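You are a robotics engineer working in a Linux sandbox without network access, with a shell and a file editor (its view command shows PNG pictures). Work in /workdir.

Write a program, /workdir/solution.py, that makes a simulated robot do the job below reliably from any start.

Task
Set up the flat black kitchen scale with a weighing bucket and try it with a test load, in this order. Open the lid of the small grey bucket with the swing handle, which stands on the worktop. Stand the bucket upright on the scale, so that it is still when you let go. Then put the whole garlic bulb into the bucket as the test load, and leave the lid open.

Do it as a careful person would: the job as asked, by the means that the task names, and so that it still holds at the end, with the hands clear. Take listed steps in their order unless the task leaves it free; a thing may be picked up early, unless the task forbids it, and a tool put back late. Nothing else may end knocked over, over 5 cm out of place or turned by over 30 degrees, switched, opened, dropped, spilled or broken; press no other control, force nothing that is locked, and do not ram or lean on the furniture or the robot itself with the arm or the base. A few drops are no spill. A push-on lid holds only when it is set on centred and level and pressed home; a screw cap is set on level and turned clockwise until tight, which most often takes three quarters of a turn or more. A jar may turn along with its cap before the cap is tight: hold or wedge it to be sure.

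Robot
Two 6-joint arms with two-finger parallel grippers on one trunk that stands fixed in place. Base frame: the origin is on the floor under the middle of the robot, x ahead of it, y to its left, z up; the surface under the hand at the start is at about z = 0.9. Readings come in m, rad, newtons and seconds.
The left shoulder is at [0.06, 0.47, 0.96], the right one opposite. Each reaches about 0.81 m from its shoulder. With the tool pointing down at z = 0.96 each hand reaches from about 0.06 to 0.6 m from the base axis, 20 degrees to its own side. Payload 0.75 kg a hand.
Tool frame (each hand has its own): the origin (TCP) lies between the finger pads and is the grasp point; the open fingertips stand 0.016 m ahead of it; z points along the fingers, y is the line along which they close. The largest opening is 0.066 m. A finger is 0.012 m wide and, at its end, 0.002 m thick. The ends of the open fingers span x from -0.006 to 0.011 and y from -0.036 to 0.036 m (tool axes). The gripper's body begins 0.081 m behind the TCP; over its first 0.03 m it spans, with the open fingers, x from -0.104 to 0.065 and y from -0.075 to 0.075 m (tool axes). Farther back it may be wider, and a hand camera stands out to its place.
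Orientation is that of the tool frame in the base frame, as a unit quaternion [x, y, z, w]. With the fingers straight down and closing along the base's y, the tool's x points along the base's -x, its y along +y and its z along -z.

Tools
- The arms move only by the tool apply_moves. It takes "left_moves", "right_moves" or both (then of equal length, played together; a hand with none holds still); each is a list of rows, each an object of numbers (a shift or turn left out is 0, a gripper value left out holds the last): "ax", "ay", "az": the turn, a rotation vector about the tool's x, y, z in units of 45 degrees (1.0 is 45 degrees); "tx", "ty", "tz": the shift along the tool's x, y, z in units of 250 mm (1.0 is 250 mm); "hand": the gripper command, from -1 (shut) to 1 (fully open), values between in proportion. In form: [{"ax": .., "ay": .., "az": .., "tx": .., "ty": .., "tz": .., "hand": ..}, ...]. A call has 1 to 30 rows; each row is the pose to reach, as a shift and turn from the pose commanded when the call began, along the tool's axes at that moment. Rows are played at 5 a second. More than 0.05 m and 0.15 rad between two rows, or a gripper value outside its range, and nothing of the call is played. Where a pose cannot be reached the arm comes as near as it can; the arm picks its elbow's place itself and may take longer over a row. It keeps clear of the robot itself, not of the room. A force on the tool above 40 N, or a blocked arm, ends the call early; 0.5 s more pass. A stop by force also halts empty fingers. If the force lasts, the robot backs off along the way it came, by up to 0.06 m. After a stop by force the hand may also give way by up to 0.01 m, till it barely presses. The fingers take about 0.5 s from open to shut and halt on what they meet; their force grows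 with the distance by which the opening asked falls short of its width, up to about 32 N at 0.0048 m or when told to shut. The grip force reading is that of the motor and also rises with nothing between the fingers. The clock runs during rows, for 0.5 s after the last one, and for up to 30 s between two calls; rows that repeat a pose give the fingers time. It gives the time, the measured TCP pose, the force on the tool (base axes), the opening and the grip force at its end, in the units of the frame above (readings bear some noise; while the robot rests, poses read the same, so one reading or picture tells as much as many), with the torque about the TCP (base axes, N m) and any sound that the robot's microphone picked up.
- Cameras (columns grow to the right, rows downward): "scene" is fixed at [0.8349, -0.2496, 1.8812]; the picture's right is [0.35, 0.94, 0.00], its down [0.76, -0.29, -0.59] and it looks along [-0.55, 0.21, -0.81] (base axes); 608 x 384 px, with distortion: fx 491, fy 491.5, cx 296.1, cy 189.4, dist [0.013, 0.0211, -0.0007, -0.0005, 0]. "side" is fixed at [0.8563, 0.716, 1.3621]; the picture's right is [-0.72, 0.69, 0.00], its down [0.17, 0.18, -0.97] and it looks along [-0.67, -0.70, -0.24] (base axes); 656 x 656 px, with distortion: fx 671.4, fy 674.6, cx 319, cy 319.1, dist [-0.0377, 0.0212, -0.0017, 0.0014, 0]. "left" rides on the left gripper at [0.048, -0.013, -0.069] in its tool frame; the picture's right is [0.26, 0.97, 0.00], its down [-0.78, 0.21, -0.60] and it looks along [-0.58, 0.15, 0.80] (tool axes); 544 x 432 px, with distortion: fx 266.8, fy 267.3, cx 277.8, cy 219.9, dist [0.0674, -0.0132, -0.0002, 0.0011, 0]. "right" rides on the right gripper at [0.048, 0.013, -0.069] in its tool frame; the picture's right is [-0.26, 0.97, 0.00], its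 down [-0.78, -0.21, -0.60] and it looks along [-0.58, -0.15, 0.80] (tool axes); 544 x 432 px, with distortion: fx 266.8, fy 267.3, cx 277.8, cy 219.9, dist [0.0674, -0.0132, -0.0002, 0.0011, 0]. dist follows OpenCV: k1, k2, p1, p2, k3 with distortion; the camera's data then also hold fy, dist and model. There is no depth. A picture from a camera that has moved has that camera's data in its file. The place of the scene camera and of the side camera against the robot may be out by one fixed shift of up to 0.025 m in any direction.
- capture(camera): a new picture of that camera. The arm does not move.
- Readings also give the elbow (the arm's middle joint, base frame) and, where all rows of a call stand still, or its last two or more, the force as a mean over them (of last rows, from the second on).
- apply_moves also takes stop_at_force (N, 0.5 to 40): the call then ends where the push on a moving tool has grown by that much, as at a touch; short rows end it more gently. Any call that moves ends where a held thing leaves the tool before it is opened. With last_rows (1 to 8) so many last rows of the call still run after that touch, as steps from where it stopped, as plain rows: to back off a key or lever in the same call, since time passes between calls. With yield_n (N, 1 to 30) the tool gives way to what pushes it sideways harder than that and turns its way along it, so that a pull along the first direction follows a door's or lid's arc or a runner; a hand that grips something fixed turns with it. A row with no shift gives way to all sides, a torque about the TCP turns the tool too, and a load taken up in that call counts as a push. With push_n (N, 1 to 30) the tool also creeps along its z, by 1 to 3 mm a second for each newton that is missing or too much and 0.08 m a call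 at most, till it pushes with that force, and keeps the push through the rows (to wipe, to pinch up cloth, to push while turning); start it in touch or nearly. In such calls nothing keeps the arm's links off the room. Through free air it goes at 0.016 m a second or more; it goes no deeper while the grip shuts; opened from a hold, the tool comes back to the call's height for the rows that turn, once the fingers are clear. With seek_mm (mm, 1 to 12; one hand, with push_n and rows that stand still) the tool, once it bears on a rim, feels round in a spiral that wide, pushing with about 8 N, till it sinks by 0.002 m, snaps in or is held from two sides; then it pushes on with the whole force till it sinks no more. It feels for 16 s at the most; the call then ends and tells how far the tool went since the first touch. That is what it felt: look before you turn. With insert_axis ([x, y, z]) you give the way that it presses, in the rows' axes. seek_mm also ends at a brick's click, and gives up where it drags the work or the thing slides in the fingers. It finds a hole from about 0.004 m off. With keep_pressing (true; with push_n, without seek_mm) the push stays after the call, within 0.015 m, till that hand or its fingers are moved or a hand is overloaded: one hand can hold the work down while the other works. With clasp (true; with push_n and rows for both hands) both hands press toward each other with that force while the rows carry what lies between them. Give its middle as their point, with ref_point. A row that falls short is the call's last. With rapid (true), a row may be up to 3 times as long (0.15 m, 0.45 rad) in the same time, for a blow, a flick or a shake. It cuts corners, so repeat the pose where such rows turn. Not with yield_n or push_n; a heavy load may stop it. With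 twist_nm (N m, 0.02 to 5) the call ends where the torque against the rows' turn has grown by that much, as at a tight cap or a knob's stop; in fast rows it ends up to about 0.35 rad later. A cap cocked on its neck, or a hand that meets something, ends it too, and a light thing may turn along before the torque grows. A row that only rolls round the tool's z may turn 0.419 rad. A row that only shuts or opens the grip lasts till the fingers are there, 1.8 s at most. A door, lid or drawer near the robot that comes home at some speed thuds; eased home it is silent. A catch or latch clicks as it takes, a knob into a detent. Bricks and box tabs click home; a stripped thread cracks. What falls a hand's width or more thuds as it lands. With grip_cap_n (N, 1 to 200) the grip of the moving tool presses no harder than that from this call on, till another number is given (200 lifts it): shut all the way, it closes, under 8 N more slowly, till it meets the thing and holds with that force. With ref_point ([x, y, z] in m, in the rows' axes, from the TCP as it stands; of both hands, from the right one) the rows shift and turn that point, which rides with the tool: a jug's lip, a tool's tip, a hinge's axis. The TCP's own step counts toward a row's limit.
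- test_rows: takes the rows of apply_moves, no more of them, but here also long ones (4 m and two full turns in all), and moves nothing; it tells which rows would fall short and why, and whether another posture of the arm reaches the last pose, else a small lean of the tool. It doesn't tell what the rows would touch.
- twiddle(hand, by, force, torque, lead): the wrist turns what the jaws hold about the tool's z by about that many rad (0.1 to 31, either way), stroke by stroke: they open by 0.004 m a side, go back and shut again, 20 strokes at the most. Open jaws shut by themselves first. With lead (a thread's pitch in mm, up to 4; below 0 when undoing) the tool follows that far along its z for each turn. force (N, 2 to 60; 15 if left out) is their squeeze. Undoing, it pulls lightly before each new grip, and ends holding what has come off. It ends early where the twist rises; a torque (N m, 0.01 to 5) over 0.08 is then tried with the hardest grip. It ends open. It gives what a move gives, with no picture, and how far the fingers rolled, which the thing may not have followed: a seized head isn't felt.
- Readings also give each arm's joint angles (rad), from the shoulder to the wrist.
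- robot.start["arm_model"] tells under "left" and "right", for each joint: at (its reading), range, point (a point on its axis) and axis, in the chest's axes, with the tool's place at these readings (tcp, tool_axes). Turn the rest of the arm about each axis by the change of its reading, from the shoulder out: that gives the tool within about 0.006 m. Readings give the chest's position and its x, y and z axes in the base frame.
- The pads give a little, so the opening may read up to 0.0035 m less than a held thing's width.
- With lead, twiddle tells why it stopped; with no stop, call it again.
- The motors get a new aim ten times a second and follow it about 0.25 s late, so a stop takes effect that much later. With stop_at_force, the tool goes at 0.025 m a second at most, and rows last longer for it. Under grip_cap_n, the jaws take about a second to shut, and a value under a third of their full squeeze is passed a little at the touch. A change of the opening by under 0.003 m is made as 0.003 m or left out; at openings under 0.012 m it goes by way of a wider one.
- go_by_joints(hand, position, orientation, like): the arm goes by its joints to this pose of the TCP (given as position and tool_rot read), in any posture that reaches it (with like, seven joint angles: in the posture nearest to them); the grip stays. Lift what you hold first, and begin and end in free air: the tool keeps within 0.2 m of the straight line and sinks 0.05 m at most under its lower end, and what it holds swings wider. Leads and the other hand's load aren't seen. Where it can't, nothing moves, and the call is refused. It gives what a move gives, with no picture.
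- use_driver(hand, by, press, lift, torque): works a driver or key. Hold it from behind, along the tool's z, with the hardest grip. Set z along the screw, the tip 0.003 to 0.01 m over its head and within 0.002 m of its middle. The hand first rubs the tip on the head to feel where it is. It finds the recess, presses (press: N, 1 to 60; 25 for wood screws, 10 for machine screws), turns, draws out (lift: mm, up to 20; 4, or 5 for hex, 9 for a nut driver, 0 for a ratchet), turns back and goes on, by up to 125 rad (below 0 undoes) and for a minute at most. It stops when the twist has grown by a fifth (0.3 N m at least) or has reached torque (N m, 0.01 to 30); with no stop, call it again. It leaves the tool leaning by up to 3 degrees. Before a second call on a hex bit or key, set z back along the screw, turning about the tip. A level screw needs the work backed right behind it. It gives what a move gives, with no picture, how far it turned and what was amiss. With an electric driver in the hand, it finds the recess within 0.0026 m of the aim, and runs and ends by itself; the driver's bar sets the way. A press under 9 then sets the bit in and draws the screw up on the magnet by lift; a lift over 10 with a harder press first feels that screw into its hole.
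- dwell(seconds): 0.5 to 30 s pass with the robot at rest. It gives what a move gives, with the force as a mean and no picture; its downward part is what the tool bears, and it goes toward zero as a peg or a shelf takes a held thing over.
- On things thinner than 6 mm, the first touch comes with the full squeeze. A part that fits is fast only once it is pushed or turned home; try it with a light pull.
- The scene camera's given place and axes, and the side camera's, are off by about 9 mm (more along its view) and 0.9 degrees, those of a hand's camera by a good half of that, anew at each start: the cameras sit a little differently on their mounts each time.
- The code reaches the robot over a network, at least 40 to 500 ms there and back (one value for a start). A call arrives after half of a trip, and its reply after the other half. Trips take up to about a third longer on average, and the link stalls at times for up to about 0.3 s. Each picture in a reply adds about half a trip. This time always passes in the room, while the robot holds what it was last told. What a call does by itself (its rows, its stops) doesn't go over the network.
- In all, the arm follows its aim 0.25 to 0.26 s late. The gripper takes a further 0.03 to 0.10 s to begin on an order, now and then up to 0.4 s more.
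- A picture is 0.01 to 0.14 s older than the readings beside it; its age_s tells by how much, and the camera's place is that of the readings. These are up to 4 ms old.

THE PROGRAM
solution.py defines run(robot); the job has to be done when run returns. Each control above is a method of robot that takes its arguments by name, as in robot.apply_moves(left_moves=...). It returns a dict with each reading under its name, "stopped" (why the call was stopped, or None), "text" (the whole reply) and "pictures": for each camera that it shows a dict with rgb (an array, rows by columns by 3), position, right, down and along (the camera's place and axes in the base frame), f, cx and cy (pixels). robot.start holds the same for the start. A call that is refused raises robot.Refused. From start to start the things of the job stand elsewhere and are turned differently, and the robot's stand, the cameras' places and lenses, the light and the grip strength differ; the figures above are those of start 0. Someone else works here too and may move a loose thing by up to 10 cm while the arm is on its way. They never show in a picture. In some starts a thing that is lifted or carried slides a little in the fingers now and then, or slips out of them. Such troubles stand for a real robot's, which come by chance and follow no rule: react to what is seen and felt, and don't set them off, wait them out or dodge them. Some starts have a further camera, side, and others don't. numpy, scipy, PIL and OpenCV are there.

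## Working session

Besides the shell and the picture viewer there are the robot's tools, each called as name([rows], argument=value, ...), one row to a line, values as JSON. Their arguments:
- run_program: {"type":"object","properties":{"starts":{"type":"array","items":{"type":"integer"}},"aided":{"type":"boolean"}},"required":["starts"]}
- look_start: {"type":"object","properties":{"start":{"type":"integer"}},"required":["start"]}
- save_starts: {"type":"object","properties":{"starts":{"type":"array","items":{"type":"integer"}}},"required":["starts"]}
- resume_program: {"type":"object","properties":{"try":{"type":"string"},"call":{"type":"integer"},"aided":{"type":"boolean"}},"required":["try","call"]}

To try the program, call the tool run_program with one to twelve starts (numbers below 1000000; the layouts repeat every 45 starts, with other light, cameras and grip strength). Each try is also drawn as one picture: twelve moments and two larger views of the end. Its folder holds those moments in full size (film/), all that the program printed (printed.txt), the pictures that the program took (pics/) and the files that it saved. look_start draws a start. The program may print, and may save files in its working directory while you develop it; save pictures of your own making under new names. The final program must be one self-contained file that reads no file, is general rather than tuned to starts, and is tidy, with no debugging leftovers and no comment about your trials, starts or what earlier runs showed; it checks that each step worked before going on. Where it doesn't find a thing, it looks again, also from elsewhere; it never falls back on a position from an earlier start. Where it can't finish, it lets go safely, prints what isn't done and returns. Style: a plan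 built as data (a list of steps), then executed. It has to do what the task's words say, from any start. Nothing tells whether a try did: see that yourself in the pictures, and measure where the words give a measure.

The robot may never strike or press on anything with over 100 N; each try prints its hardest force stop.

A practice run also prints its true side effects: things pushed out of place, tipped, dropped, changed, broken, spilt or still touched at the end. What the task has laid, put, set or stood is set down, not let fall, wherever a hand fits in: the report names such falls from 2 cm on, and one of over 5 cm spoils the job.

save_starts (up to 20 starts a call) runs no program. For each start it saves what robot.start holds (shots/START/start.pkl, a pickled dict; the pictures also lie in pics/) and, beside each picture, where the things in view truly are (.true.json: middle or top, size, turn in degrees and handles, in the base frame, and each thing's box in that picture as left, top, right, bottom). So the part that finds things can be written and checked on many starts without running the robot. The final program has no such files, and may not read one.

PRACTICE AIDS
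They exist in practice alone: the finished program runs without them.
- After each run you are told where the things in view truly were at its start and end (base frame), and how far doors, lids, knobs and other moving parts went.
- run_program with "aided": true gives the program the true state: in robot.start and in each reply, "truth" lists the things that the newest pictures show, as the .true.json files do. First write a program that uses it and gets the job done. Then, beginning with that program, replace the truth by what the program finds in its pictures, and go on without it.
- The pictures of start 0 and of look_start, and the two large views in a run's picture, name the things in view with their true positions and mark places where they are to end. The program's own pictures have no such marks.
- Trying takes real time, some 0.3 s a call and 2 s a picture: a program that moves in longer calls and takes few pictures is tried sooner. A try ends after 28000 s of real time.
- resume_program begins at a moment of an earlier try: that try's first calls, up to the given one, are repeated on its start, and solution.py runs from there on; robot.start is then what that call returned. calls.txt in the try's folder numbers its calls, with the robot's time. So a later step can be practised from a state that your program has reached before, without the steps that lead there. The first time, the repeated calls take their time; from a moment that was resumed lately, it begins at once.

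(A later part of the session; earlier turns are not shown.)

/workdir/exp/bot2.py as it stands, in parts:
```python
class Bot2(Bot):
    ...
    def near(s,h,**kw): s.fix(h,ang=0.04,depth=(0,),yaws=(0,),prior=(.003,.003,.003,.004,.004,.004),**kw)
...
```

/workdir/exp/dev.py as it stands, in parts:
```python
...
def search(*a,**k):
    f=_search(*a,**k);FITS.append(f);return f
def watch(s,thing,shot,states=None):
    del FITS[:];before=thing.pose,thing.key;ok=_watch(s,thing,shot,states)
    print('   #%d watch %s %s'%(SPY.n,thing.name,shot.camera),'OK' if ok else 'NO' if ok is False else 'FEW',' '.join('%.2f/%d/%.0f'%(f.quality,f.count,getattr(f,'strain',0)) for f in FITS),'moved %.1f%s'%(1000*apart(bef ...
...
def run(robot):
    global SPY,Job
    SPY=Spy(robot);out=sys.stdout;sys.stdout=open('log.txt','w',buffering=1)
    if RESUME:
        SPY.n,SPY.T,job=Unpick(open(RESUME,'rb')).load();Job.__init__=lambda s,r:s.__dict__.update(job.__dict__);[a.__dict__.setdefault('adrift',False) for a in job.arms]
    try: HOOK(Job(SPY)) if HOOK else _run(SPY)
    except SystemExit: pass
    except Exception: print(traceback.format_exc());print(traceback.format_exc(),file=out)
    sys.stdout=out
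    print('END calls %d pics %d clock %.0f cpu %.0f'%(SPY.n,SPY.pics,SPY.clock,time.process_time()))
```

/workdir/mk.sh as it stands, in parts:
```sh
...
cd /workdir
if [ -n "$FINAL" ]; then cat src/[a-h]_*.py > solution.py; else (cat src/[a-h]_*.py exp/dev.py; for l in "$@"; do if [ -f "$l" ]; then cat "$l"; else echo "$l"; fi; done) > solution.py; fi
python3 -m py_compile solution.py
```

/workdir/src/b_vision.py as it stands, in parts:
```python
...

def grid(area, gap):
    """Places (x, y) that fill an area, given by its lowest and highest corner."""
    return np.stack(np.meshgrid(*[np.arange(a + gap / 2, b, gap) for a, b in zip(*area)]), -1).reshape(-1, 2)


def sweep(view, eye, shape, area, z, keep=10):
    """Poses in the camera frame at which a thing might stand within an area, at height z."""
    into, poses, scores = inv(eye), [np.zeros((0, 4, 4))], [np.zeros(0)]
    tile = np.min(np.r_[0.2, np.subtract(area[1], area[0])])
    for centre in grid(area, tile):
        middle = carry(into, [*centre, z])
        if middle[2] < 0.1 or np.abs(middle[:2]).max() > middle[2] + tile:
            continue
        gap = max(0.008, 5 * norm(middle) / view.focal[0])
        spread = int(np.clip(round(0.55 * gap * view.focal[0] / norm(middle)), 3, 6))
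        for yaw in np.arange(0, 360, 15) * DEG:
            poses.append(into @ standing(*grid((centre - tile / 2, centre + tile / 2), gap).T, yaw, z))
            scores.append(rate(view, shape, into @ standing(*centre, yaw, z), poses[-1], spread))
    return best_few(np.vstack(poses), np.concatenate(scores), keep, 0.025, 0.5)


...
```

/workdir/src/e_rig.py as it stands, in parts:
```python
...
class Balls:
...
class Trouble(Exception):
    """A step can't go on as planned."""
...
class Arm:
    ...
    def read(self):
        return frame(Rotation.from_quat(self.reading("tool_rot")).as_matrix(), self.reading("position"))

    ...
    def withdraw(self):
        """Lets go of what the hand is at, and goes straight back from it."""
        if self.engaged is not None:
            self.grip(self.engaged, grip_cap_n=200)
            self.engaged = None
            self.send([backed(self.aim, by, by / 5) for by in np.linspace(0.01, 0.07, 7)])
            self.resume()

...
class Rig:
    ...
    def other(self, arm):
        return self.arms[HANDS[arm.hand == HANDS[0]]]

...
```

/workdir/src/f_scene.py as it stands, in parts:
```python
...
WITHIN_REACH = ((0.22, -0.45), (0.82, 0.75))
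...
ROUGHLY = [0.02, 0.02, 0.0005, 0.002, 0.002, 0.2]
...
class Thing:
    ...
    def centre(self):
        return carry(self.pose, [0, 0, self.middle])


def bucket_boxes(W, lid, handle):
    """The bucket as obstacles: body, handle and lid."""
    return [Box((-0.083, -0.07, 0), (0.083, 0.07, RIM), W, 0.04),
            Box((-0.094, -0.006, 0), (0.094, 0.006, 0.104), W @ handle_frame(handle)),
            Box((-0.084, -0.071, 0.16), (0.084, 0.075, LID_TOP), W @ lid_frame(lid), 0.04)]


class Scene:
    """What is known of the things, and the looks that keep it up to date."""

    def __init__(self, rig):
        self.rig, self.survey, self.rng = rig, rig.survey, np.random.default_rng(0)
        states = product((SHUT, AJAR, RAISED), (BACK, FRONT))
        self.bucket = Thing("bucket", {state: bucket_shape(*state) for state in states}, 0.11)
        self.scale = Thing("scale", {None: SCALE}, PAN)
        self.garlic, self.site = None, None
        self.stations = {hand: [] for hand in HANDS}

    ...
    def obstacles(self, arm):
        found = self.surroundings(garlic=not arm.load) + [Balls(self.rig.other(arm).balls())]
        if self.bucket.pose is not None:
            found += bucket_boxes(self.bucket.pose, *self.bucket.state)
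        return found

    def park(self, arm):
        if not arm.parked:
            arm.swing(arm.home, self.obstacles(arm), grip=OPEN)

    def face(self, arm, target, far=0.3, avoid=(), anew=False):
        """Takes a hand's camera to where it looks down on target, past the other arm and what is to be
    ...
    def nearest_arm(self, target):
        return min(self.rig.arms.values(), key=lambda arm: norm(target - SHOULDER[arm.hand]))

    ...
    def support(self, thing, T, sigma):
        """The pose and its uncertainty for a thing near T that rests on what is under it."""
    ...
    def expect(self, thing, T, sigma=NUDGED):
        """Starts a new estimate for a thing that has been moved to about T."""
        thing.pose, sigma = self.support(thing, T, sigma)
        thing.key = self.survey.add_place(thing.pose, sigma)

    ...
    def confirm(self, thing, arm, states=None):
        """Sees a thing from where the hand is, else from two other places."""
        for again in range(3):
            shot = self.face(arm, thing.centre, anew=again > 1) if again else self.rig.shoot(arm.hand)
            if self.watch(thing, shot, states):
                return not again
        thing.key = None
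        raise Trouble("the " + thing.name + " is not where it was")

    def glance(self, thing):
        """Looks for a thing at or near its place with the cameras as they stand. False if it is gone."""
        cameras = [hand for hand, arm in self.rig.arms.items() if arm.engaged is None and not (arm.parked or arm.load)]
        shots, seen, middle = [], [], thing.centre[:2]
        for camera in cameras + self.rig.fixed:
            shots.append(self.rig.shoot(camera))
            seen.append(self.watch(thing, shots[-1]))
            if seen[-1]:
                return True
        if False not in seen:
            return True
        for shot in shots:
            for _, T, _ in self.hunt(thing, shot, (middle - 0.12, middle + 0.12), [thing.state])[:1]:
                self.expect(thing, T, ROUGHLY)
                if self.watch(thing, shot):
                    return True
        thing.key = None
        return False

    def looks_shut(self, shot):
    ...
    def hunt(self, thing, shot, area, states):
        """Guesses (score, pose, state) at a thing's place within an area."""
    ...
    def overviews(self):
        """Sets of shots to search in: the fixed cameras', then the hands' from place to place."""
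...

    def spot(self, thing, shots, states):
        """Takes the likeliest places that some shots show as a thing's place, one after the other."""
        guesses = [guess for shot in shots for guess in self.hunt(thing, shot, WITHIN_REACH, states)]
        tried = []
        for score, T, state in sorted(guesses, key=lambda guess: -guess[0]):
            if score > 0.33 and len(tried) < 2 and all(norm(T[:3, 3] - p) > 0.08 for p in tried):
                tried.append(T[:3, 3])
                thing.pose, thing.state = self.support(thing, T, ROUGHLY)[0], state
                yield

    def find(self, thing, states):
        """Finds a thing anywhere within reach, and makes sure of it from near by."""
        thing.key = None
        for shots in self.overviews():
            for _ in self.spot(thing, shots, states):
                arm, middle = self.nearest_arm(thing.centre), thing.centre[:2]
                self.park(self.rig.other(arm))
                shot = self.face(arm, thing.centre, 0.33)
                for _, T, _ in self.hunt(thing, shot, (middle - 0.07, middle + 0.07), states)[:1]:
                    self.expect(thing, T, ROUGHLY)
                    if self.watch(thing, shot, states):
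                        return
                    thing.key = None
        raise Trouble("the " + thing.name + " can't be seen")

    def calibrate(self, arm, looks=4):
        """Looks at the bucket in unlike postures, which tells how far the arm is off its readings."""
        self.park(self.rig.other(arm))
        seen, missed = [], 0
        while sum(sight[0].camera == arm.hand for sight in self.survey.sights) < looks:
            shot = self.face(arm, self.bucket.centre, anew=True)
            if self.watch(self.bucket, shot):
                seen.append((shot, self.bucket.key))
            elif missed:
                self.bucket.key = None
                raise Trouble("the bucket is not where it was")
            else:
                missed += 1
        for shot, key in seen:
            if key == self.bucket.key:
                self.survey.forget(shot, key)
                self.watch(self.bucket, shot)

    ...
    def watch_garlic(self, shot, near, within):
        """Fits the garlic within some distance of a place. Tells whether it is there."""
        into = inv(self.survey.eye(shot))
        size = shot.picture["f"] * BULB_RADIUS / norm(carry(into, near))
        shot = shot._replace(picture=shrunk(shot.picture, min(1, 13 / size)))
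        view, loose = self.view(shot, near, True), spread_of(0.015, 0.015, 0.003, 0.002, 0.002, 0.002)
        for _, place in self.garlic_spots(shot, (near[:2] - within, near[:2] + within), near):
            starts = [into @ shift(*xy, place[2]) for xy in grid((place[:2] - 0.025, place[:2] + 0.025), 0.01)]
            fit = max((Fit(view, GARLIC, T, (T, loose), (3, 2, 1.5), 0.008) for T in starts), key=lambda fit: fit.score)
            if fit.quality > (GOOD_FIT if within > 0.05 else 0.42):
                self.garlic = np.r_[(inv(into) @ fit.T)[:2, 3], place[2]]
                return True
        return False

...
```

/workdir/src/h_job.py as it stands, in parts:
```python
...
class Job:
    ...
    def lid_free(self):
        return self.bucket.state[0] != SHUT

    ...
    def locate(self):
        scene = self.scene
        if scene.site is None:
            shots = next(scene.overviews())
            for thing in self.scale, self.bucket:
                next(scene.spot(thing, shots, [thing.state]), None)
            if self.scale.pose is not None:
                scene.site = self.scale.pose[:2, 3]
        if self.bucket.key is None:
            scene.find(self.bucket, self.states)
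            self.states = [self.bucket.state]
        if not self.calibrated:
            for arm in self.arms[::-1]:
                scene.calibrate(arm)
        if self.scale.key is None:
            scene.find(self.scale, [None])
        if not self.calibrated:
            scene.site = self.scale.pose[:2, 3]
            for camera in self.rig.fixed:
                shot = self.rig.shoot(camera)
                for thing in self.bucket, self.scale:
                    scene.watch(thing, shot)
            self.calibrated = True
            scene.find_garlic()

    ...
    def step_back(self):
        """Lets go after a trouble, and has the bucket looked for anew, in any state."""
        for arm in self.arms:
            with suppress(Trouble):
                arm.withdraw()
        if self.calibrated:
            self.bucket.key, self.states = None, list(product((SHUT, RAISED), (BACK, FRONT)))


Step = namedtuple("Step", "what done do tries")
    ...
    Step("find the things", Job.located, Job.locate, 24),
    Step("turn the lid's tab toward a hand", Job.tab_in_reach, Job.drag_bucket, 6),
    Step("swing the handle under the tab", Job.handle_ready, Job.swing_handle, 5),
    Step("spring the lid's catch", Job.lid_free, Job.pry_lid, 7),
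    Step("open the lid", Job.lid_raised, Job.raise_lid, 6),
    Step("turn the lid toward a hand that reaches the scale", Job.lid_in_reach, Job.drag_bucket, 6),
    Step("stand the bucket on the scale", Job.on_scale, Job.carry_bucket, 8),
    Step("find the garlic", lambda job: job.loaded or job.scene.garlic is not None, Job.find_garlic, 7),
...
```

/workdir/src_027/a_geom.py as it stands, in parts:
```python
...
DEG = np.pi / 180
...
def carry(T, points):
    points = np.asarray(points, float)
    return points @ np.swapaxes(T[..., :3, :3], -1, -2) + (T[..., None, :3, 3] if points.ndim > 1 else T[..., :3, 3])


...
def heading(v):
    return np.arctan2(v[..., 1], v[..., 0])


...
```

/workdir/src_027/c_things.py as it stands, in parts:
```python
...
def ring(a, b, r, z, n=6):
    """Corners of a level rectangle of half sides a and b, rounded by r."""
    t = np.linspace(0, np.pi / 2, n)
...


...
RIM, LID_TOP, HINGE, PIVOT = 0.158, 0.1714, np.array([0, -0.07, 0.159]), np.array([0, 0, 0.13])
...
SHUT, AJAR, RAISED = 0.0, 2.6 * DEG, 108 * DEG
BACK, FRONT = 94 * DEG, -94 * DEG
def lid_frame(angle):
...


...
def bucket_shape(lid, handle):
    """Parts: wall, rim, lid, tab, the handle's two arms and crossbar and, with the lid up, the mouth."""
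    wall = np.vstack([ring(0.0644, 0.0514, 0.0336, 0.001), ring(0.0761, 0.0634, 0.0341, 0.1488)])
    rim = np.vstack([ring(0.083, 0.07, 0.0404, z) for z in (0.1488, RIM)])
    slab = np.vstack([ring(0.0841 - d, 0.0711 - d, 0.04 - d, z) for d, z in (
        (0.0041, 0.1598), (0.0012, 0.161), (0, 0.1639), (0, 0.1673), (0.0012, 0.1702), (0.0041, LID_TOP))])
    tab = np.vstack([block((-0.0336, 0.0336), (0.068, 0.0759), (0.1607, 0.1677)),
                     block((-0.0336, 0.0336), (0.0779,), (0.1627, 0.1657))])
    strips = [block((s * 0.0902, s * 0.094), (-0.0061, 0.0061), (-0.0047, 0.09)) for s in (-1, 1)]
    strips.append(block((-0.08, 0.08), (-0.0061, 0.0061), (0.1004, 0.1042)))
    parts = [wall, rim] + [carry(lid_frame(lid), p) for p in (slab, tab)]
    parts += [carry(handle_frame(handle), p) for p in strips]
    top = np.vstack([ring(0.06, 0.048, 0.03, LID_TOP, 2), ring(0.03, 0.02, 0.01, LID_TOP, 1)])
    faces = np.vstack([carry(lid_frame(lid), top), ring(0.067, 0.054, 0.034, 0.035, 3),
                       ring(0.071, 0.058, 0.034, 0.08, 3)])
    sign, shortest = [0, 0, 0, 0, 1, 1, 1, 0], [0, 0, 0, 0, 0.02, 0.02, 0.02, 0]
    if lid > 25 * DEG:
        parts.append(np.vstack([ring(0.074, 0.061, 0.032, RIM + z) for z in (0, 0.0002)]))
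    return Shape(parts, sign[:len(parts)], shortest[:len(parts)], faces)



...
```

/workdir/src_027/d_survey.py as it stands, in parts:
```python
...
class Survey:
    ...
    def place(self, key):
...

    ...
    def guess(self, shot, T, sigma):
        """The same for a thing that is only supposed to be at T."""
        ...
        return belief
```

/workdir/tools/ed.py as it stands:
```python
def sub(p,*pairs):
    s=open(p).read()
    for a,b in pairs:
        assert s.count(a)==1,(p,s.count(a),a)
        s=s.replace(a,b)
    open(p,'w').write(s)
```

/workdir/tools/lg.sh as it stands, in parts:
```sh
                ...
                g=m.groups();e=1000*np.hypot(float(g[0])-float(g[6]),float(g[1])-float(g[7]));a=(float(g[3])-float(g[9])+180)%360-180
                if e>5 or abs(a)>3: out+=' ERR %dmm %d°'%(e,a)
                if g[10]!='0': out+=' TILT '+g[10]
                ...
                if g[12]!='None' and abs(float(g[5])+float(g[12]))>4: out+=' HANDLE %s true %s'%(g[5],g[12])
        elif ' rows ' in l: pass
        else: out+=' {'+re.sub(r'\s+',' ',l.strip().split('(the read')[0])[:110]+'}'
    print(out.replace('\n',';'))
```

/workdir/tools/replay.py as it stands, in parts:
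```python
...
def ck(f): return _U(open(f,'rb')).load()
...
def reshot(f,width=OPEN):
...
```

```bash
cd /workdir && python3 - <<'EOF'
exec(open('tools/ed.py').read())
s=open('src/f_scene.py').read()
a=s.index('    def spot('); b=s.index('    def calibrate(')
s=s[:a]+'''    def spot(self, thing, shots, states, areas):
        """Takes the likeliest places that some shots show as a thing's place, one after the other."""
        tried = []
        for area in areas:
            guesses, most = [guess for shot in shots for guess in self.hunt(thing, shot, area, states)], len(tried) + 2
            for score, T, state in sorted(guesses, key=lambda guess: -guess[0]):
                if score > 0.33 and len(tried) < most and all(norm(T[:3, 3] - p) > 0.08 for p in tried):
                    tried.append(T[:3, 3])
                    thing.pose, thing.state = self.support(thing, T, ROUGHLY)[0], state
                    yield

    def find(self, thing, states):
        """Finds a thing around its last place or anywhere within reach, and makes sure of it from near by."""
        thing.key, last, state = None, thing.pose, thing.state
        areas = [WITHIN_REACH] if last is None else [around(last[:2, 3], 0.13), WITHIN_REACH]
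        self.shunned = bucket_boxes(last, *state) if thing is self.bucket and last is not None else []
        with self.keeping(thing):
            for shots in self.overviews():
                for _ in self.spot(thing, shots, states, areas):
                    if self.inspect(thing, states):
                        return
        raise Trouble("the " + thing.name + " can't be seen")

'''+s[b:]
open('src/f_scene.py','w').write(s)
sub('src/f_scene.py',
('''        with self.keeping(thing):
            for shots in self.overviews():
                for _ in self.spot(thing, shots, states, areas):
                    if self.inspect(thing, states):
                        return
        raise Trouble("the " + thing.name + " can't be seen")
''','''        try:
            for shots in self.overviews():
                for _ in self.spot(thing, shots, states, areas):
                    arm = self.nearest_arm(thing.centre)
                    self.park(self.rig.other(arm))
                    if self.catch_sight(thing, self.face(arm, thing.centre, 0.34), thing.centre[:2], 0.07, states):
                        return
            raise Trouble("the " + thing.name + " can't be seen")
        except Trouble:
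            thing.pose, thing.state = last, state
            raise
        finally:
            self.shunned = []
'''),
('''        for shot in shots:
            for _, T, _ in self.hunt(thing, shot, (middle - 0.12, middle + 0.12), [thing.state])[:1]:
                self.expect(thing, T, ROUGHLY)
                if self.watch(thing, shot):
                    return True
        thing.key = None
        return False
''','''        thing.key = None
        return any(self.catch_sight(thing, shot, middle, 0.12, [thing.state]) for shot in shots)

    def catch_sight(self, thing, shot, middle, within, states):
        """Whether a shot shows a lost thing within some distance of a place."""
        last = thing.pose
        for _, T, _ in self.hunt(thing, shot, around(middle, within), states)[:1]:
            self.expect(thing, T, ROUGHLY)
            if self.watch(thing, shot, states):
                return True
        thing.key, thing.pose = None, last
        return False
'''),
('(near[:2] - within, near[:2] + within)','around(near[:2], within)'),
('grid((place[:2] - 0.025, place[:2] + 0.025), 0.01)','grid(around(place[:2], 0.025), 0.01)'),
('''        self.garlic, self.site = None, None
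''','''        self.garlic, self.site, self.shunned = None, None, []
'''),
('''    """What is known of the things, and the looks that keep it up to date."""
''','''    """What is known of the things, and the looks that keep it up to date. site: where the scale was
    first seen; shunned: where the bucket last was, while it is looked for."""
'''),
('[Balls(self.rig.other(arm).balls())]\n        if self.bucket.pose is not None:\n            found','[Balls(self.rig.other(arm).balls())] + self.shunned\n        if self.bucket.pose is not None:\n            found'))
sub('src/b_vision.py',
('''def grid(area, gap):''','''def around(centre, within):
    return centre - within, centre + within


def grid(area, gap):'''),
('grid((centre - tile / 2, centre + tile / 2), gap)','grid(around(centre, tile / 2), gap)'))
sub('src/c_things.py',
('''        parts.append(np.vstack([ring(0.074, 0.061, 0.032, RIM + z) for z in (0, 0.0002)]))
''','''        parts.append(np.vstack([ring(0.074, 0.061, 0.032, RIM + z) for z in (0, 0.0002)]))
        faces = np.vstack([faces, carry(lid_frame(lid), top - [0, 0, 0.0116])])
'''))
sub('src/e_rig.py',('np.linspace(0.01, 0.07, 7)','np.linspace(0.01, 0.1, 8)'))
sub('src/h_job.py',
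('next(scene.spot(thing, shots, [thing.state]), None)','next(scene.spot(thing, shots, [thing.state], [WITHIN_REACH]), None)'),
('''            self.bucket.key, self.states = None, list(product((SHUT, RAISED), (BACK, FRONT)))
''','''            self.bucket.key = None
            self.states = [(SHUT, FRONT), (RAISED, FRONT), (AJAR, FRONT) if self.lid_free() else (SHUT, BACK)]
'''),
('Job.drag_bucket, 6),\n    Step("swing','Job.drag_bucket, 9),\n    Step("swing'),
('Job.pry_lid, 7)','Job.pry_lid, 9)'),('Job.raise_lid, 6)','Job.raise_lid, 10)'),('Job.drag_bucket, 6)','Job.drag_bucket, 10)'),('Job.carry_bucket, 8)','Job.carry_bucket, 10)'))
sub('exp/dev.py',("[a.__dict__.setdefault('adrift',False) for a in job.arms]","[a.__dict__.setdefault('adrift',False) for a in job.arms];job.scene.shunned=[];job.bucket.shapes={k:bucket_shape(*k) for k in job.bucket.shapes}"))
EOF
cat > /tmp/a.py <<'EOF'
exec(open('/workdir/tools/replay.py').read())
d='/workdir/runs/030_start50'
job=ck(d+'/ck223.pkl')[2];sc=job.scene;b=job.bucket;b.shapes={k:bucket_shape(*k) for k in b.shapes}
balls=np.vstack([a.balls() for a in job.arms])
sh=reshot(d+'/pics/262_scene.png')._replace(balls=balls)
G=sc.hunt(b,sh,WITHIN_REACH,[(RAISED,FRONT)]);print(' | '.join('%.2f %.2f %.2f %d'%(s,*T[:2,3],heading(T[:3,1])/DEG) for s,T,_ in G[:3]))
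EOF
OMP_NUM_THREADS=1 python3 /tmp/a.py; python3 - <<'EOF'
exec(open('/workdir/tools/ed.py').read())
sub('/workdir/tools/lg.sh',("        elif ' rows ' in l: pass\n","""        elif ' rows ' in l or 'heard thud' in l: pass
        elif ' hold ' in l:
            m=re.search(r'hold (.*) dz (\\S+) rot (\\S+) z (\\S+) w (\\S+) (?:true (\\S+) tilt (\\S+))?',l+' ')
            if ' ' in m[1] or abs(int(m[2]))>6 or (m[6] and abs(int(m[4])-int(m[6]))>5): out+=' <%s %s dz%s z%s/%s w%s>'%(l.split()[0],m[1].replace('0.','.'),m[2],m[4],m[6],m[5])
"""),("if e>5 or abs(a)>3","if e>9 or abs(a)>3"))
EOF
./mk.sh
```

```text
0.67 0.53 -0.25 77 | 0.66 0.53 -0.25 78 | 0.32 0.52 -0.41 -86
```

```bash
cd /workdir && ls && wc -l src/* solution.py && cat mk.sh && cat tools/plan.sh && cat tools/lg.sh
```

```text
__pycache__
exp
mk.sh
pics
runs
shots
solution.py
src
src_027
src_old
start0
tools
view
   144 src/a_geom.py
   303 src/b_vision.py
    68 src/c_things.py
   103 src/d_survey.py
   279 src/e_rig.py
   325 src/f_scene.py
   150 src/g_moves.py
   451 src/h_job.py
  1914 solution.py
  3737 total
#!/bin/bash
# usage: mk.sh [python lines appended]   (FINAL=1 for no dev wrapper)
cd /workdir
if [ -n "$FINAL" ]; then cat src/[a-h]_*.py > solution.py; else (cat src/[a-h]_*.py exp/dev.py; for l in "$@"; do if [ -f "$l" ]; then cat "$l"; else echo "$l"; fi; done) > solution.py; fi
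python3 -m py_compile solution.py
#!/bin/bash
cd /workdir; A=$1; B=$2; M=$(( (A+B)/2 ))
OMP_NUM_THREADS=1 python3 tools/t_plan.py $A $M $3 > /tmp/p1.txt 2>&1 & OMP_NUM_THREADS=1 python3 tools/t_plan.py $M $B $((${3:-0}+100)) > /tmp/p2.txt 2>&1; wait
cat /tmp/p1.txt /tmp/p2.txt | sed -E 's/\/[-0-9.]+//g; s/0\././g; s/ ~//g; s/([ABC][lr][-+]\([-.0-9]+) #[0-9]+/\1/g' | cut -c1-260
#!/usr/bin/env python3
"""one-screen log: steps, ways, troubles, stops, bad watches, errors against the truth, highest force"""
import sys,re,pickle,os,numpy as np
short={'find the th':'FIND',"turn the lid's":'DRAG1','swing':'SWING','spring':'PRY','open':'LIFT','turn the lid t':'DRAG2','stand':'CARRY','find the ga':'FINDG','put':'GARLIC','check':'CHECK'}
for d in sys.argv[1:]:
    M=[]
    if os.path.exists(d+'/moves.pkl'):
        with open(d+'/moves.pkl','rb') as f:
            try:
                while True: M.append(pickle.load(f))
            except EOFError: pass
    out='== '+d.split('/')[1];n0=0
    for l in open(d+'/log.txt'):
        l=l.rstrip()
        if not l.startswith(' '): out+='\n '+next((v for k,v in short.items() if l.startswith(k)),l)
        elif ' clock ' in l: n0=int(l.split()[0][1:]);out+='#%d'%n0
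        elif ' way ' in l and 'merit' in l: w=l.split();out+=' %s%s%s(%s)'%(w[1][0],w[1][-1],w[-1],w[3].replace('0.','.'))
        elif ' watch ' in l:
            w=l.split()
            if w[4]=='NO' or 'NEW' in l or (w[4]=='FEW' and w[2]=='bucket'): out+=' [%s %s %s %s %s %s%s]'%(w[0],w[2][0],w[3],w[4],'/'.join(w[5].split('/')[:2]).replace('0.','.'),w[w.index('moved')+1],'N' if 'NEW' in l else '')
        elif ' cpu ' in l:
            n=int(l.split()[0][1:]);F=[np.linalg.norm(m[3][:3]) for m in M if n0<m[0]<=n]
            if F: out+=' F%d'%max(F)
            m=re.search(r'est (\S+) (\S+) (\S+) tab (\S+) lid (\S+) handle (\S+) \| TRUE (\S+) (\S+) (\S+) tab (\S+) tilt (\S+) lid (\S+) handle (\S+)',l)
            if m:
                g=m.groups();e=1000*np.hypot(float(g[0])-float(g[6]),float(g[1])-float(g[7]));a=(float(g[3])-float(g[9])+180)%360-180
                if e>9 or abs(a)>3: out+=' ERR %dmm %d°'%(e,a)
                if g[10]!='0': out+=' TILT '+g[10]
                if g[11]!='None' and abs(float(g[4])-float(g[11]))>1.7: out+=' LID %s true %s'%(g[4],g[11])
                if g[12]!='None' and abs(float(g[5])+float(g[12]))>4: out+=' HANDLE %s true %s'%(g[5],g[12])
        elif ' rows ' in l or 'heard thud' in l: pass
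        elif ' hold ' in l:
            m=re.search(r'hold (.*) dz (\S+) rot (\S+) z (\S+) w (\S+) (?:true (\S+) tilt (\S+))?',l+' ')
            if ' ' in m[1] or abs(int(m[2]))>6 or (m[6] and abs(int(m[4])-int(m[6]))>5): out+=' <%s %s dz%s z%s/%s w%s>'%(l.split()[0],m[1].replace('0.','.'),m[2],m[4],m[6],m[5])
        else: out+=' {'+re.sub(r'\s+',' ',l.strip().split('(the read')[0])[:110]+'}'
    print(out.replace('\n',';'))
```

```bash
cd /workdir && cat src/h_job.py
```

```text
# ---------------------------------------------------------------- choosing how

YAWS = np.arange(0, 360, 15) * DEG
LIFT = shift(0, 0, 0.025)


class Planner:
    """Picks arms, holds and places for the things as the scene now has them."""

    def __init__(self, scene):
        self.scene, self.bucket, self.scale = scene, scene.bucket, scene.scale
        self.arms = list(scene.rig.arms.values())

    def way_to(self, moves):
        W = self.bucket.pose
        return choose(self.arms, W @ moves.paths, moves.costs, moves.width, self.scene.surroundings(),
                      bucket_boxes(W, *self.bucket.state))

    def way_to_grasp(self, W):
        obstacles = self.scene.surroundings(garlic=False) + bucket_boxes(W, *self.bucket.state)
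        return choose(self.arms, shift(*self.scene.garlic) @ GRASPS.paths, GRASPS.costs, OPEN, obstacles)

    def way_to_drop(self, W, arm):
        rim = carry(W, ring(0.078, 0.065, 0.036, RIM - 0.005, 2))
        rim = balls_at(np.linspace(rim, np.roll(rim, 1, 0), 8), 0.006)
        obstacles = self.scene.room() + bucket_boxes(W, RAISED, self.bucket.state[1])[1:] + [Balls(rim)]
        return choose([arm], W @ DROPS.paths, DROPS.costs, OPEN, obstacles)

    def free_places(self):
        """Poses for the bucket on the free stretch between the scale and the trays."""
        spots = self.scene.site + grid(((-0.13, -0.265), (0.07, -0.165)), 0.033)
        feet = balls_at(np.c_[spots, np.full(len(spots), WORKTOP)][:, None], FOOT_RADIUS)
        gaps = clearance(feet, self.scene.low_things())
        spots = spots[gaps >= min(0.025, gaps.max())]
        return standing(spots[:, :1], spots[:, 1:], YAWS, WORKTOP).reshape(-1, 4, 4)

    def pan_places(self):
        """Poses for the bucket on the scale, and for each how hard it is to put the garlic in."""
        places, costs = standing(*self.scale.pose[:2, 3], YAWS, WORKTOP + PAN), np.zeros((len(YAWS), 1))
        for i, place in enumerate([] if self.scene.garlic is None else places):
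            grasp = self.way_to_grasp(place)
            drop = grasp and self.way_to_drop(place, grasp.arm)
            costs[i] = -0.3 * (grasp.merit + drop.merit) if drop else 1.0
        return places, costs - costs.min()

    def carry_reach(self, places):
        """For each place of the bucket, how well one hand can take it from there to the scale."""
        (pan, costs), merits = self.pan_places(), []
        starts, ends = slice(len(places)), slice(len(places), None)
        lifted = LIFT @ np.concatenate([shift(0, 0, PAN) @ places, pan])
        for _, q, spare in postures(self.arms, lifted[:, None, None] @ LID_PINCHES.paths, laden=True):
            far = np.abs(q[starts, None, :, -1] - q[ends, :, -1]).max(-1) > 2
            merits.append((np.minimum(spare[starts, None], spare[ends]) - far - costs - LID_PINCHES.costs).max((1, 2)))
        return np.max(merits, 0)

    def way_to_slide(self, moves, places, costs, lifted=False):
        """The best way to take the bucket by one of some holds to one of some places, and that place."""
        W, hold = self.bucket.pose, moves.paths[:, -1]
        start = np.broadcast_to(W @ moves.paths, (len(places), *moves.paths.shape))
        moved = LIFT @ slides(W, places, curved=True) if lifted else slides(W, places)
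        paths = np.concatenate([start, moved[:, None] @ hold[:, None], places[:, None, None] @ moves.paths[:, :0:-1]], 2)
        way = choose(self.arms, paths.reshape(-1, *paths.shape[2:]), (costs + moves.costs).ravel(), moves.width,
                     self.scene.surroundings(), bucket_boxes(W, *self.bucket.state)[:2 if lifted else 3], slice(3),
                     lifted)
        if way is None:
            return None, None
        return way._replace(index=way.index % len(hold)), places[way.index // len(hold)]

    def way_to_carry(self):
        return self.way_to_slide(LID_PINCHES, *self.pan_places(), lifted=True)

    def way_to_drag(self, moves, openings):
        """A drag to where the moves still needed to open the lid, and then the carry, are within reach."""
        places = self.free_places()
        merits = self.carry_reach(places)
        if openings:
            merits = np.min([reach(self.arms, move, places) for move in openings], 0) + 0.15 * np.maximum(merits, 0)
        costs = 3 * (AMPLE - merits)[:, None] + drag_costs(self.bucket.pose, places, moves.paths[:, -1])
        return self.way_to_slide(moves, places, costs)


# ---------------------------------------------------------------- the job

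class Job:
    def __init__(self, robot):
        self.rig = Rig(robot)
        self.scene = Scene(self.rig)
        self.planner = Planner(self.scene)
        self.bucket, self.scale, self.arms = self.scene.bucket, self.scene.scale, self.planner.arms
        self.states = [self.bucket.state]
        self.calibrated = self.loaded = self.checked = False
        self.drags = 0

    # -- what is done

    def located(self):
        return self.calibrated and None not in (self.bucket.key, self.scale.key)

    def lid_raised(self):
        return self.bucket.state[0] == RAISED

    def lid_free(self):
        return self.bucket.state[0] != SHUT

    def handle_ready(self):
        return self.lid_free() or self.bucket.state[1] == FRONT

    def openings(self):
        """The moves that the lid still needs."""
        steps = (SWINGS, self.handle_ready), (PRIES, self.lid_free), (LIFTS, self.lid_raised)
        return [moves for moves, done in steps if not done()]

    def tab_in_reach(self):
        least = -0.1 if self.drags > 1 or self.handle_ready() else ENOUGH
        return all(way and way.merit > least for way in map(self.planner.way_to, self.openings()))

    def lid_in_reach(self):
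        if self.on_scale():
            return True
        way = self.planner.way_to_carry()[0]
        return way is not None and way.merit > (0.05, 0.0, -0.2)[min(self.drags, 2)]

    def on_scale(self):
        off = carry(inv(self.scale.pose), self.bucket.pose[:3, 3]) - [0, 0, PAN]
        return norm(off[:2]) < 0.02 and abs(off[2]) < 0.008 and lean(self.bucket.pose) < 4 * DEG

    # -- looking

    def locate(self):
        scene = self.scene
        if scene.site is None:
            shots = next(scene.overviews())
            for thing in self.scale, self.bucket:
                next(scene.spot(thing, shots, [thing.state], [WITHIN_REACH]), None)
            if self.scale.pose is not None:
                scene.site = self.scale.pose[:2, 3]
        if self.bucket.key is None:
            scene.find(self.bucket, self.states)
            self.states = [self.bucket.state]
        if not self.calibrated:
            for arm in self.arms[::-1]:
                scene.calibrate(arm)
        if self.scale.key is None:
            scene.find(self.scale, [None])
        if not self.calibrated:
            scene.site = self.scale.pose[:2, 3]
            for camera in self.rig.fixed:
                shot = self.rig.shoot(camera)
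                for thing in self.bucket, self.scale:
                    scene.watch(thing, shot)
            self.calibrated = True
            scene.find_garlic()

    def look_again(self, arm):
        """Sees where and in what state a move has left the bucket."""
        raised = any(lid == RAISED for lid, _ in self.states)
        self.scene.face(arm, self.bucket.centre + [0, 0, 0.04 * raised], 0.3 + 0.04 * raised)
        self.scene.confirm(self.bucket, arm, self.states)
        self.states = [self.bucket.state]

    def upset(self, lids=None, handles=None):
        """Notes that the next move may shift the bucket, and in what states it may leave it."""
        lid, handle = self.bucket.state
        self.states = list(product(lids or [lid], handles or [handle]))
        self.scene.expect(self.bucket, self.bucket.pose)

    def approach(self, moves, way):
        """Takes a hand to a way's second pose, looking at the bucket first. Gives the arm and the poses."""
        if way is None:
            raise Trouble("no arm reaches there")
        arm, planned = way.arm, self.bucket.pose
        self.scene.park(self.rig.other(arm))
        arm.swing(way.q[0], self.scene.obstacles(arm), grip=OPEN)
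        looked_about = not self.scene.confirm(self.bucket, arm)
        if apart(planned, self.bucket.pose) > 0.025:
            raise Trouble("the bucket has been moved")
        if looked_about:
            arm.swing(way.q[0], self.scene.obstacles(arm), grip=OPEN)
        if moves is LIFTS:
            self.check_catch(arm)
        path = self.bucket.pose @ moves.paths[way.index]
        arm.grip(moves.width)
        arm.engaged = moves.width
        arm.glide(path[1], pace=0.02)
        arm.settle(path[1])
        return arm, path

    def check_catch(self, arm):
        shut = self.scene.looks_shut(self.rig.shoot(arm.hand))
        self.bucket.state = SHUT if shut else AJAR, self.bucket.state[1]
        if shut:
            raise Trouble("the lid's catch still holds")

    # -- the lid

    def drag_bucket(self):
        moves = HANDLE_PINCHES[self.bucket.state[1]]
        way, place = self.planner.way_to_drag(moves, self.openings())
        if way and self.drags in (0, 1) and apart(place, self.bucket.pose) < 0.02:
            self.drags = 2
            return
        arm, path = self.approach(moves, way)
        _, leave, hold = moves.paths[way.index]
        self.drags += 1
        arm.glide(path[2], pace=0.01)
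        arm.pinch(200, 0.005, 0.02, "handle")
        try:
            arm.glide(*slides(self.bucket.pose, place[None])[0] @ hold, pace=0.012, rest=1)
        finally:
            self.scene.expect(self.bucket, arm.pose @ inv(hold), ROUGHLY)
        arm.grip(moves.width)
        arm.glide(place @ leave, pace=0.015)
        self.look_again(arm)

    def swing_handle(self):
        arm, path = self.approach(SWINGS, self.planner.way_to(SWINGS))
        self.upset(handles=(BACK, FRONT))
        arm.glide(path[2], pace=0.012)
        arm.glide(*path[3:], pace=0.012)
        self.bucket.state = SHUT, FRONT
        self.look_again(arm)

    def pry_lid(self):
        arm, path = self.approach(PRIES, self.planner.way_to(PRIES))
        arm.glide(path[2], pace=0.01)
        arm.settle(path[2])
        self.upset(lids=(SHUT, AJAR))
        arm.glide(path[3], pace=0.008)
        for width in (0.017, 0.02, 0.023, 0.026):
            arm.glide(backed(path[3], 0, max(0, width - 0.018) / 2), grip=width, rest=2, grip_cap_n=200)
        arm.grip(PRIES.width)
        arm.glide(path[2], path[1], pace=0.01)
        arm.glide(path[0], grip=OPEN, rest=1)
        if self.scene.confirm(self.bucket, arm, self.states):
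            self.check_catch(arm)

    def raise_lid(self):
        arm, path = self.approach(LIFTS, self.planner.way_to(LIFTS))
        self.upset(lids=(SHUT, AJAR, RAISED))
        arm.glide(*path[2:-2], pace=0.008, rest=1)
        arm.glide(*path[-2:], pace=0.015)
        self.bucket.state, self.drags = self.states[-1], 0
        self.look_again(arm)

    # -- the bucket onto the scale

    def carry_bucket(self):
        way, place = self.planner.way_to_carry()
        arm, path = self.approach(LID_PINCHES, way)
        scene, watcher, start = self.scene, self.rig.other(arm), self.bucket.pose
        scene.face(watcher, carry(0.6 * place + 0.4 * start, [0, 0, 0.07]), 0.42, [Balls(arm.balls(way.q, OPEN))])
        if not self.scale_under(place):
            raise Trouble("the scale is not where it was")
        arm.glide(path[2], pace=0.012)
        arm.pinch(200, 0.006, 0.02, "lid")
        self.hold, self.unladen_trim = LID_PINCHES.paths[way.index, 2], arm.trim
        try:
            self.persist(self.hover, arm, LIFT @ place)
            if not self.scale_under(place):
                if self.scale.key is None:
                    raise Trouble("the scale is not where it was")
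                place = standing(*self.scale.pose[:2, 3], heading(place[:3, 0]), WORKTOP + PAN)
                self.persist(self.hover, arm, LIFT @ place)
            self.persist(self.set_down, arm, place)
        except Trouble:
            with suppress(Trouble):
                self.persist(self.hover, arm, shift(0, 0, (arm.pose @ inv(self.hold) - start)[2, 3]) @ start)
            self.persist(self.set_down, arm, scene.support(self.bucket, arm.pose @ inv(self.hold), ROUGHLY)[0])
            raise
        finally:
            scene.expect(self.bucket, arm.pose @ inv(self.hold), ROUGHLY)
        arm.grip(0.022)
        arm.grip(LID_PINCHES.width)
        arm.glide(backed(place @ self.hold, 0.1), pace=0.015, rest=1)
        scene.confirm(self.bucket, watcher)

    @staticmethod
    def persist(move, arm, place):
        """Makes a move with the held bucket, and takes it up again after a stop."""
        for left in (2, 1, 0):
            if arm.width < 0.006:
                raise Trouble("the lid has slipped from the fingers")
            try:
                return move(arm, place)
            except Stop:
                if not left:
                    raise

    def scale_under(self, place):
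        """Whether the middle of the scale's pan is still at a place."""
        return self.scene.glance(self.scale) and norm((self.scale.pose - place)[:2, 3]) < 0.008

    def hover(self, arm, place):
        """Takes the held bucket to a pose in short stretches, making up for how it hangs. Where the lid
        has slid far in the fingers, it goes on only if the bucket is over the scale already."""
        hold, width, start = self.hold, arm.width, arm.pose @ inv(self.hold)
        way = slides(start, place[None], int(apart(start, place) / 0.05) + 2, curved=True)[0]
        for k in range(len(way)):
            arm.glide(*way[max(k - 1, 0):k + 1] @ self.hold, pace=0.012 if k else 0.008, rest=1)
            arm.settle(way[k] @ self.hold, 0.006, tries=1)
            over = self.see_hold(arm) and self.scene.beyond_scale(self.bucket.pose[:3, 3]) < 0.01
            if not over and (norm((self.hold - hold)[:3, 3]) > 0.018 or abs(arm.width - width) > 0.002):
                raise Trouble("the lid has slid in the fingers")

    def set_down(self, arm, place):
        """Lowers the held bucket till it stands, and takes off the lead that made up for its weight."""
        arm.glide(backed(place @ self.hold, 0, 0.012), pace=0.006)
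        arm.settle(backed(place @ self.hold, 0, 0.012), 0.002)
        self.see_hold(arm)
        arm.glide(place @ self.hold, pace=0.005)
        arm.trim = self.unladen_trim
        arm.glide(backed(place @ self.hold, 0, -0.003), pace=0.005, rest=3)

    def see_hold(self, arm):
        """Sees how the bucket hangs in the fingers, with the other hand or else a fixed camera, if it can."""
        hold, survey = self.hold, self.rig.survey
        into = np.block([[hold[:3, :3], np.cross(hold[:3, 3], hold[:3, :3].T).T], [np.zeros((3, 3)), hold[:3, :3]]])
        self.bucket.pose = arm.pose @ inv(hold)
        for camera in [self.rig.other(arm).hand] + self.rig.fixed:
            shot = self.rig.shoot(camera)
            mean, cov = survey.guess(shot, arm.pose, [0.008, 0.003, 0.008, 0.06, 0.07, 0.06])
            fit = search(self.scene.view(shot, self.bucket.centre), self.bucket.shapes[self.bucket.state],
                         (mean @ inv(hold), into @ cov @ into.T))
            if fit.count > 80 and fit.quality > GOOD_FIT:
                self.bucket.pose = survey.eye(shot) @ fit.T
                self.hold = inv(self.bucket.pose) @ arm.pose
                return True
        return False

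    # -- the garlic

    def garlic_inside(self):
        way = self.planner.way_to(PEEKS)
        if way is None:
            return False
        self.scene.park(self.rig.other(way.arm))
        way.arm.swing(way.q[0], self.scene.obstacles(way.arm), grip=OPEN)
        return self.scene.pale_patch(self.rig.shoot(way.arm.hand)) > 0.45

    def find_garlic(self):
        if not self.scene.find_garlic():
            self.loaded = self.garlic_inside()
            if not self.loaded:
                raise Trouble("the garlic can't be seen")

    def load_garlic(self):
        scene = self.scene
        grasp, planned = self.planner.way_to_grasp(self.bucket.pose), scene.garlic
        drop = grasp and self.planner.way_to_drop(self.bucket.pose, grasp.arm)
        if not drop:
            raise Trouble("no arm reaches both the garlic and the bucket")
        arm = grasp.arm
        scene.park(self.rig.other(arm))
        arm.swing(grasp.q[0], scene.obstacles(arm), grip=OPEN)
        for _ in range(2):
            if not scene.watch_garlic(self.rig.shoot(arm.hand), planned, 0.04):
                scene.garlic = None
                raise Trouble("the garlic is not where it was")
            path, arm.engaged = shift(*scene.garlic) @ GRASPS.paths[grasp.index], OPEN
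            arm.glide(path[1], pace=0.02)
            arm.settle(path[1])
        scene.garlic = None
        arm.glide(path[2], pace=0.008)
        arm.pinch(12, 0.035, 0.063, "garlic")
        arm.load = BULB_RADIUS + 0.006
        try:
            self.take_garlic_over(arm, path[3], drop)
        except Trouble:
            if arm.width > 0.035:
                arm.swing(grasp.q[3], scene.obstacles(arm), pace=0.025)
                arm.glide(path[2], pace=0.008, rest=1)
            raise
        finally:
            arm.load, arm.engaged = 0.0, OPEN
        arm.grip(OPEN)
        self.loaded = True
        arm.glide(*self.bucket.pose @ DROPS.paths[drop.index, 1::-1], pace=0.01)

    def take_garlic_over(self, arm, lifted, drop):
        arm.glide(lifted, pace=0.015)
        arm.swing(drop.q[0], self.scene.obstacles(arm), pace=0.025)
        planned, key = self.bucket.pose, self.bucket.key
        if self.scene.glance(self.bucket) and apart(planned, self.bucket.pose) > 0.02:
            raise Trouble("the bucket has been moved")
        self.bucket.pose, self.bucket.key = planned, key
        path = planned @ DROPS.paths[drop.index]
        arm.glide(path[1], pace=0.01)
        arm.settle(path[1], 0.002)
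        arm.glide(path[2], pace=0.008, rest=1)
        if arm.width < 0.035:
            raise Trouble("the garlic has slipped from the fingers")

    def check_result(self):
        scene = self.scene
        shows = self.garlic_inside()
        if not shows and scene.find_garlic():
            self.loaded = False
            raise Trouble("the garlic lies outside the bucket")
        arm = scene.nearest_arm(self.bucket.centre)
        scene.park(self.rig.other(arm))
        self.upset(lids=[RAISED] if shows else [SHUT, RAISED])
        self.look_again(arm)
        scene.glance(self.scale)
        scene.park(arm)
        self.checked = self.located() and self.lid_raised() and self.on_scale()

    def step_back(self):
        """Lets go after a trouble, and has the bucket looked for anew, in any state."""
        for arm in self.arms:
            with suppress(Trouble):
                arm.withdraw()
        if self.calibrated:
            self.bucket.key = None
            self.states = [(SHUT, FRONT), (RAISED, FRONT), (AJAR, FRONT) if self.lid_free() else (SHUT, BACK)]


Step = namedtuple("Step", "what done do tries")
PLAN = [
    Step("find the things", Job.located, Job.locate, 24),
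    Step("turn the lid's tab toward a hand", Job.tab_in_reach, Job.drag_bucket, 9),
    Step("swing the handle under the tab", Job.handle_ready, Job.swing_handle, 5),
    Step("spring the lid's catch", Job.lid_free, Job.pry_lid, 9),
    Step("open the lid", Job.lid_raised, Job.raise_lid, 10),
    Step("turn the lid toward a hand that reaches the scale", Job.lid_in_reach, Job.drag_bucket, 10),
    Step("stand the bucket on the scale", Job.on_scale, Job.carry_bucket, 10),
    Step("find the garlic", lambda job: job.loaded or job.scene.garlic is not None, Job.find_garlic, 7),
    Step("put the garlic into the bucket", lambda job: job.loaded, Job.load_garlic, 7),
    Step("check the result and clear the hands", lambda job: job.checked, Job.check_result, 4),
]


def run(robot):
    job, tries = Job(robot), Counter()
    while True:
        step = next((step for step in PLAN if not step.done(job)), None)
        if step is None or tries[step] == step.tries:
            break
        tries[step] += 1
        print(step.what)
        try:
            step.do(job)
        except (Trouble, robot.Refused) as trouble:
            print("  " + str(trouble))
            job.step_back()
    if step:
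        for arm in job.arms:
            with suppress(Trouble):
                job.scene.park(arm)
        print("Not done: " + "; ".join(step.what for step in PLAN[PLAN.index(step):]))
```

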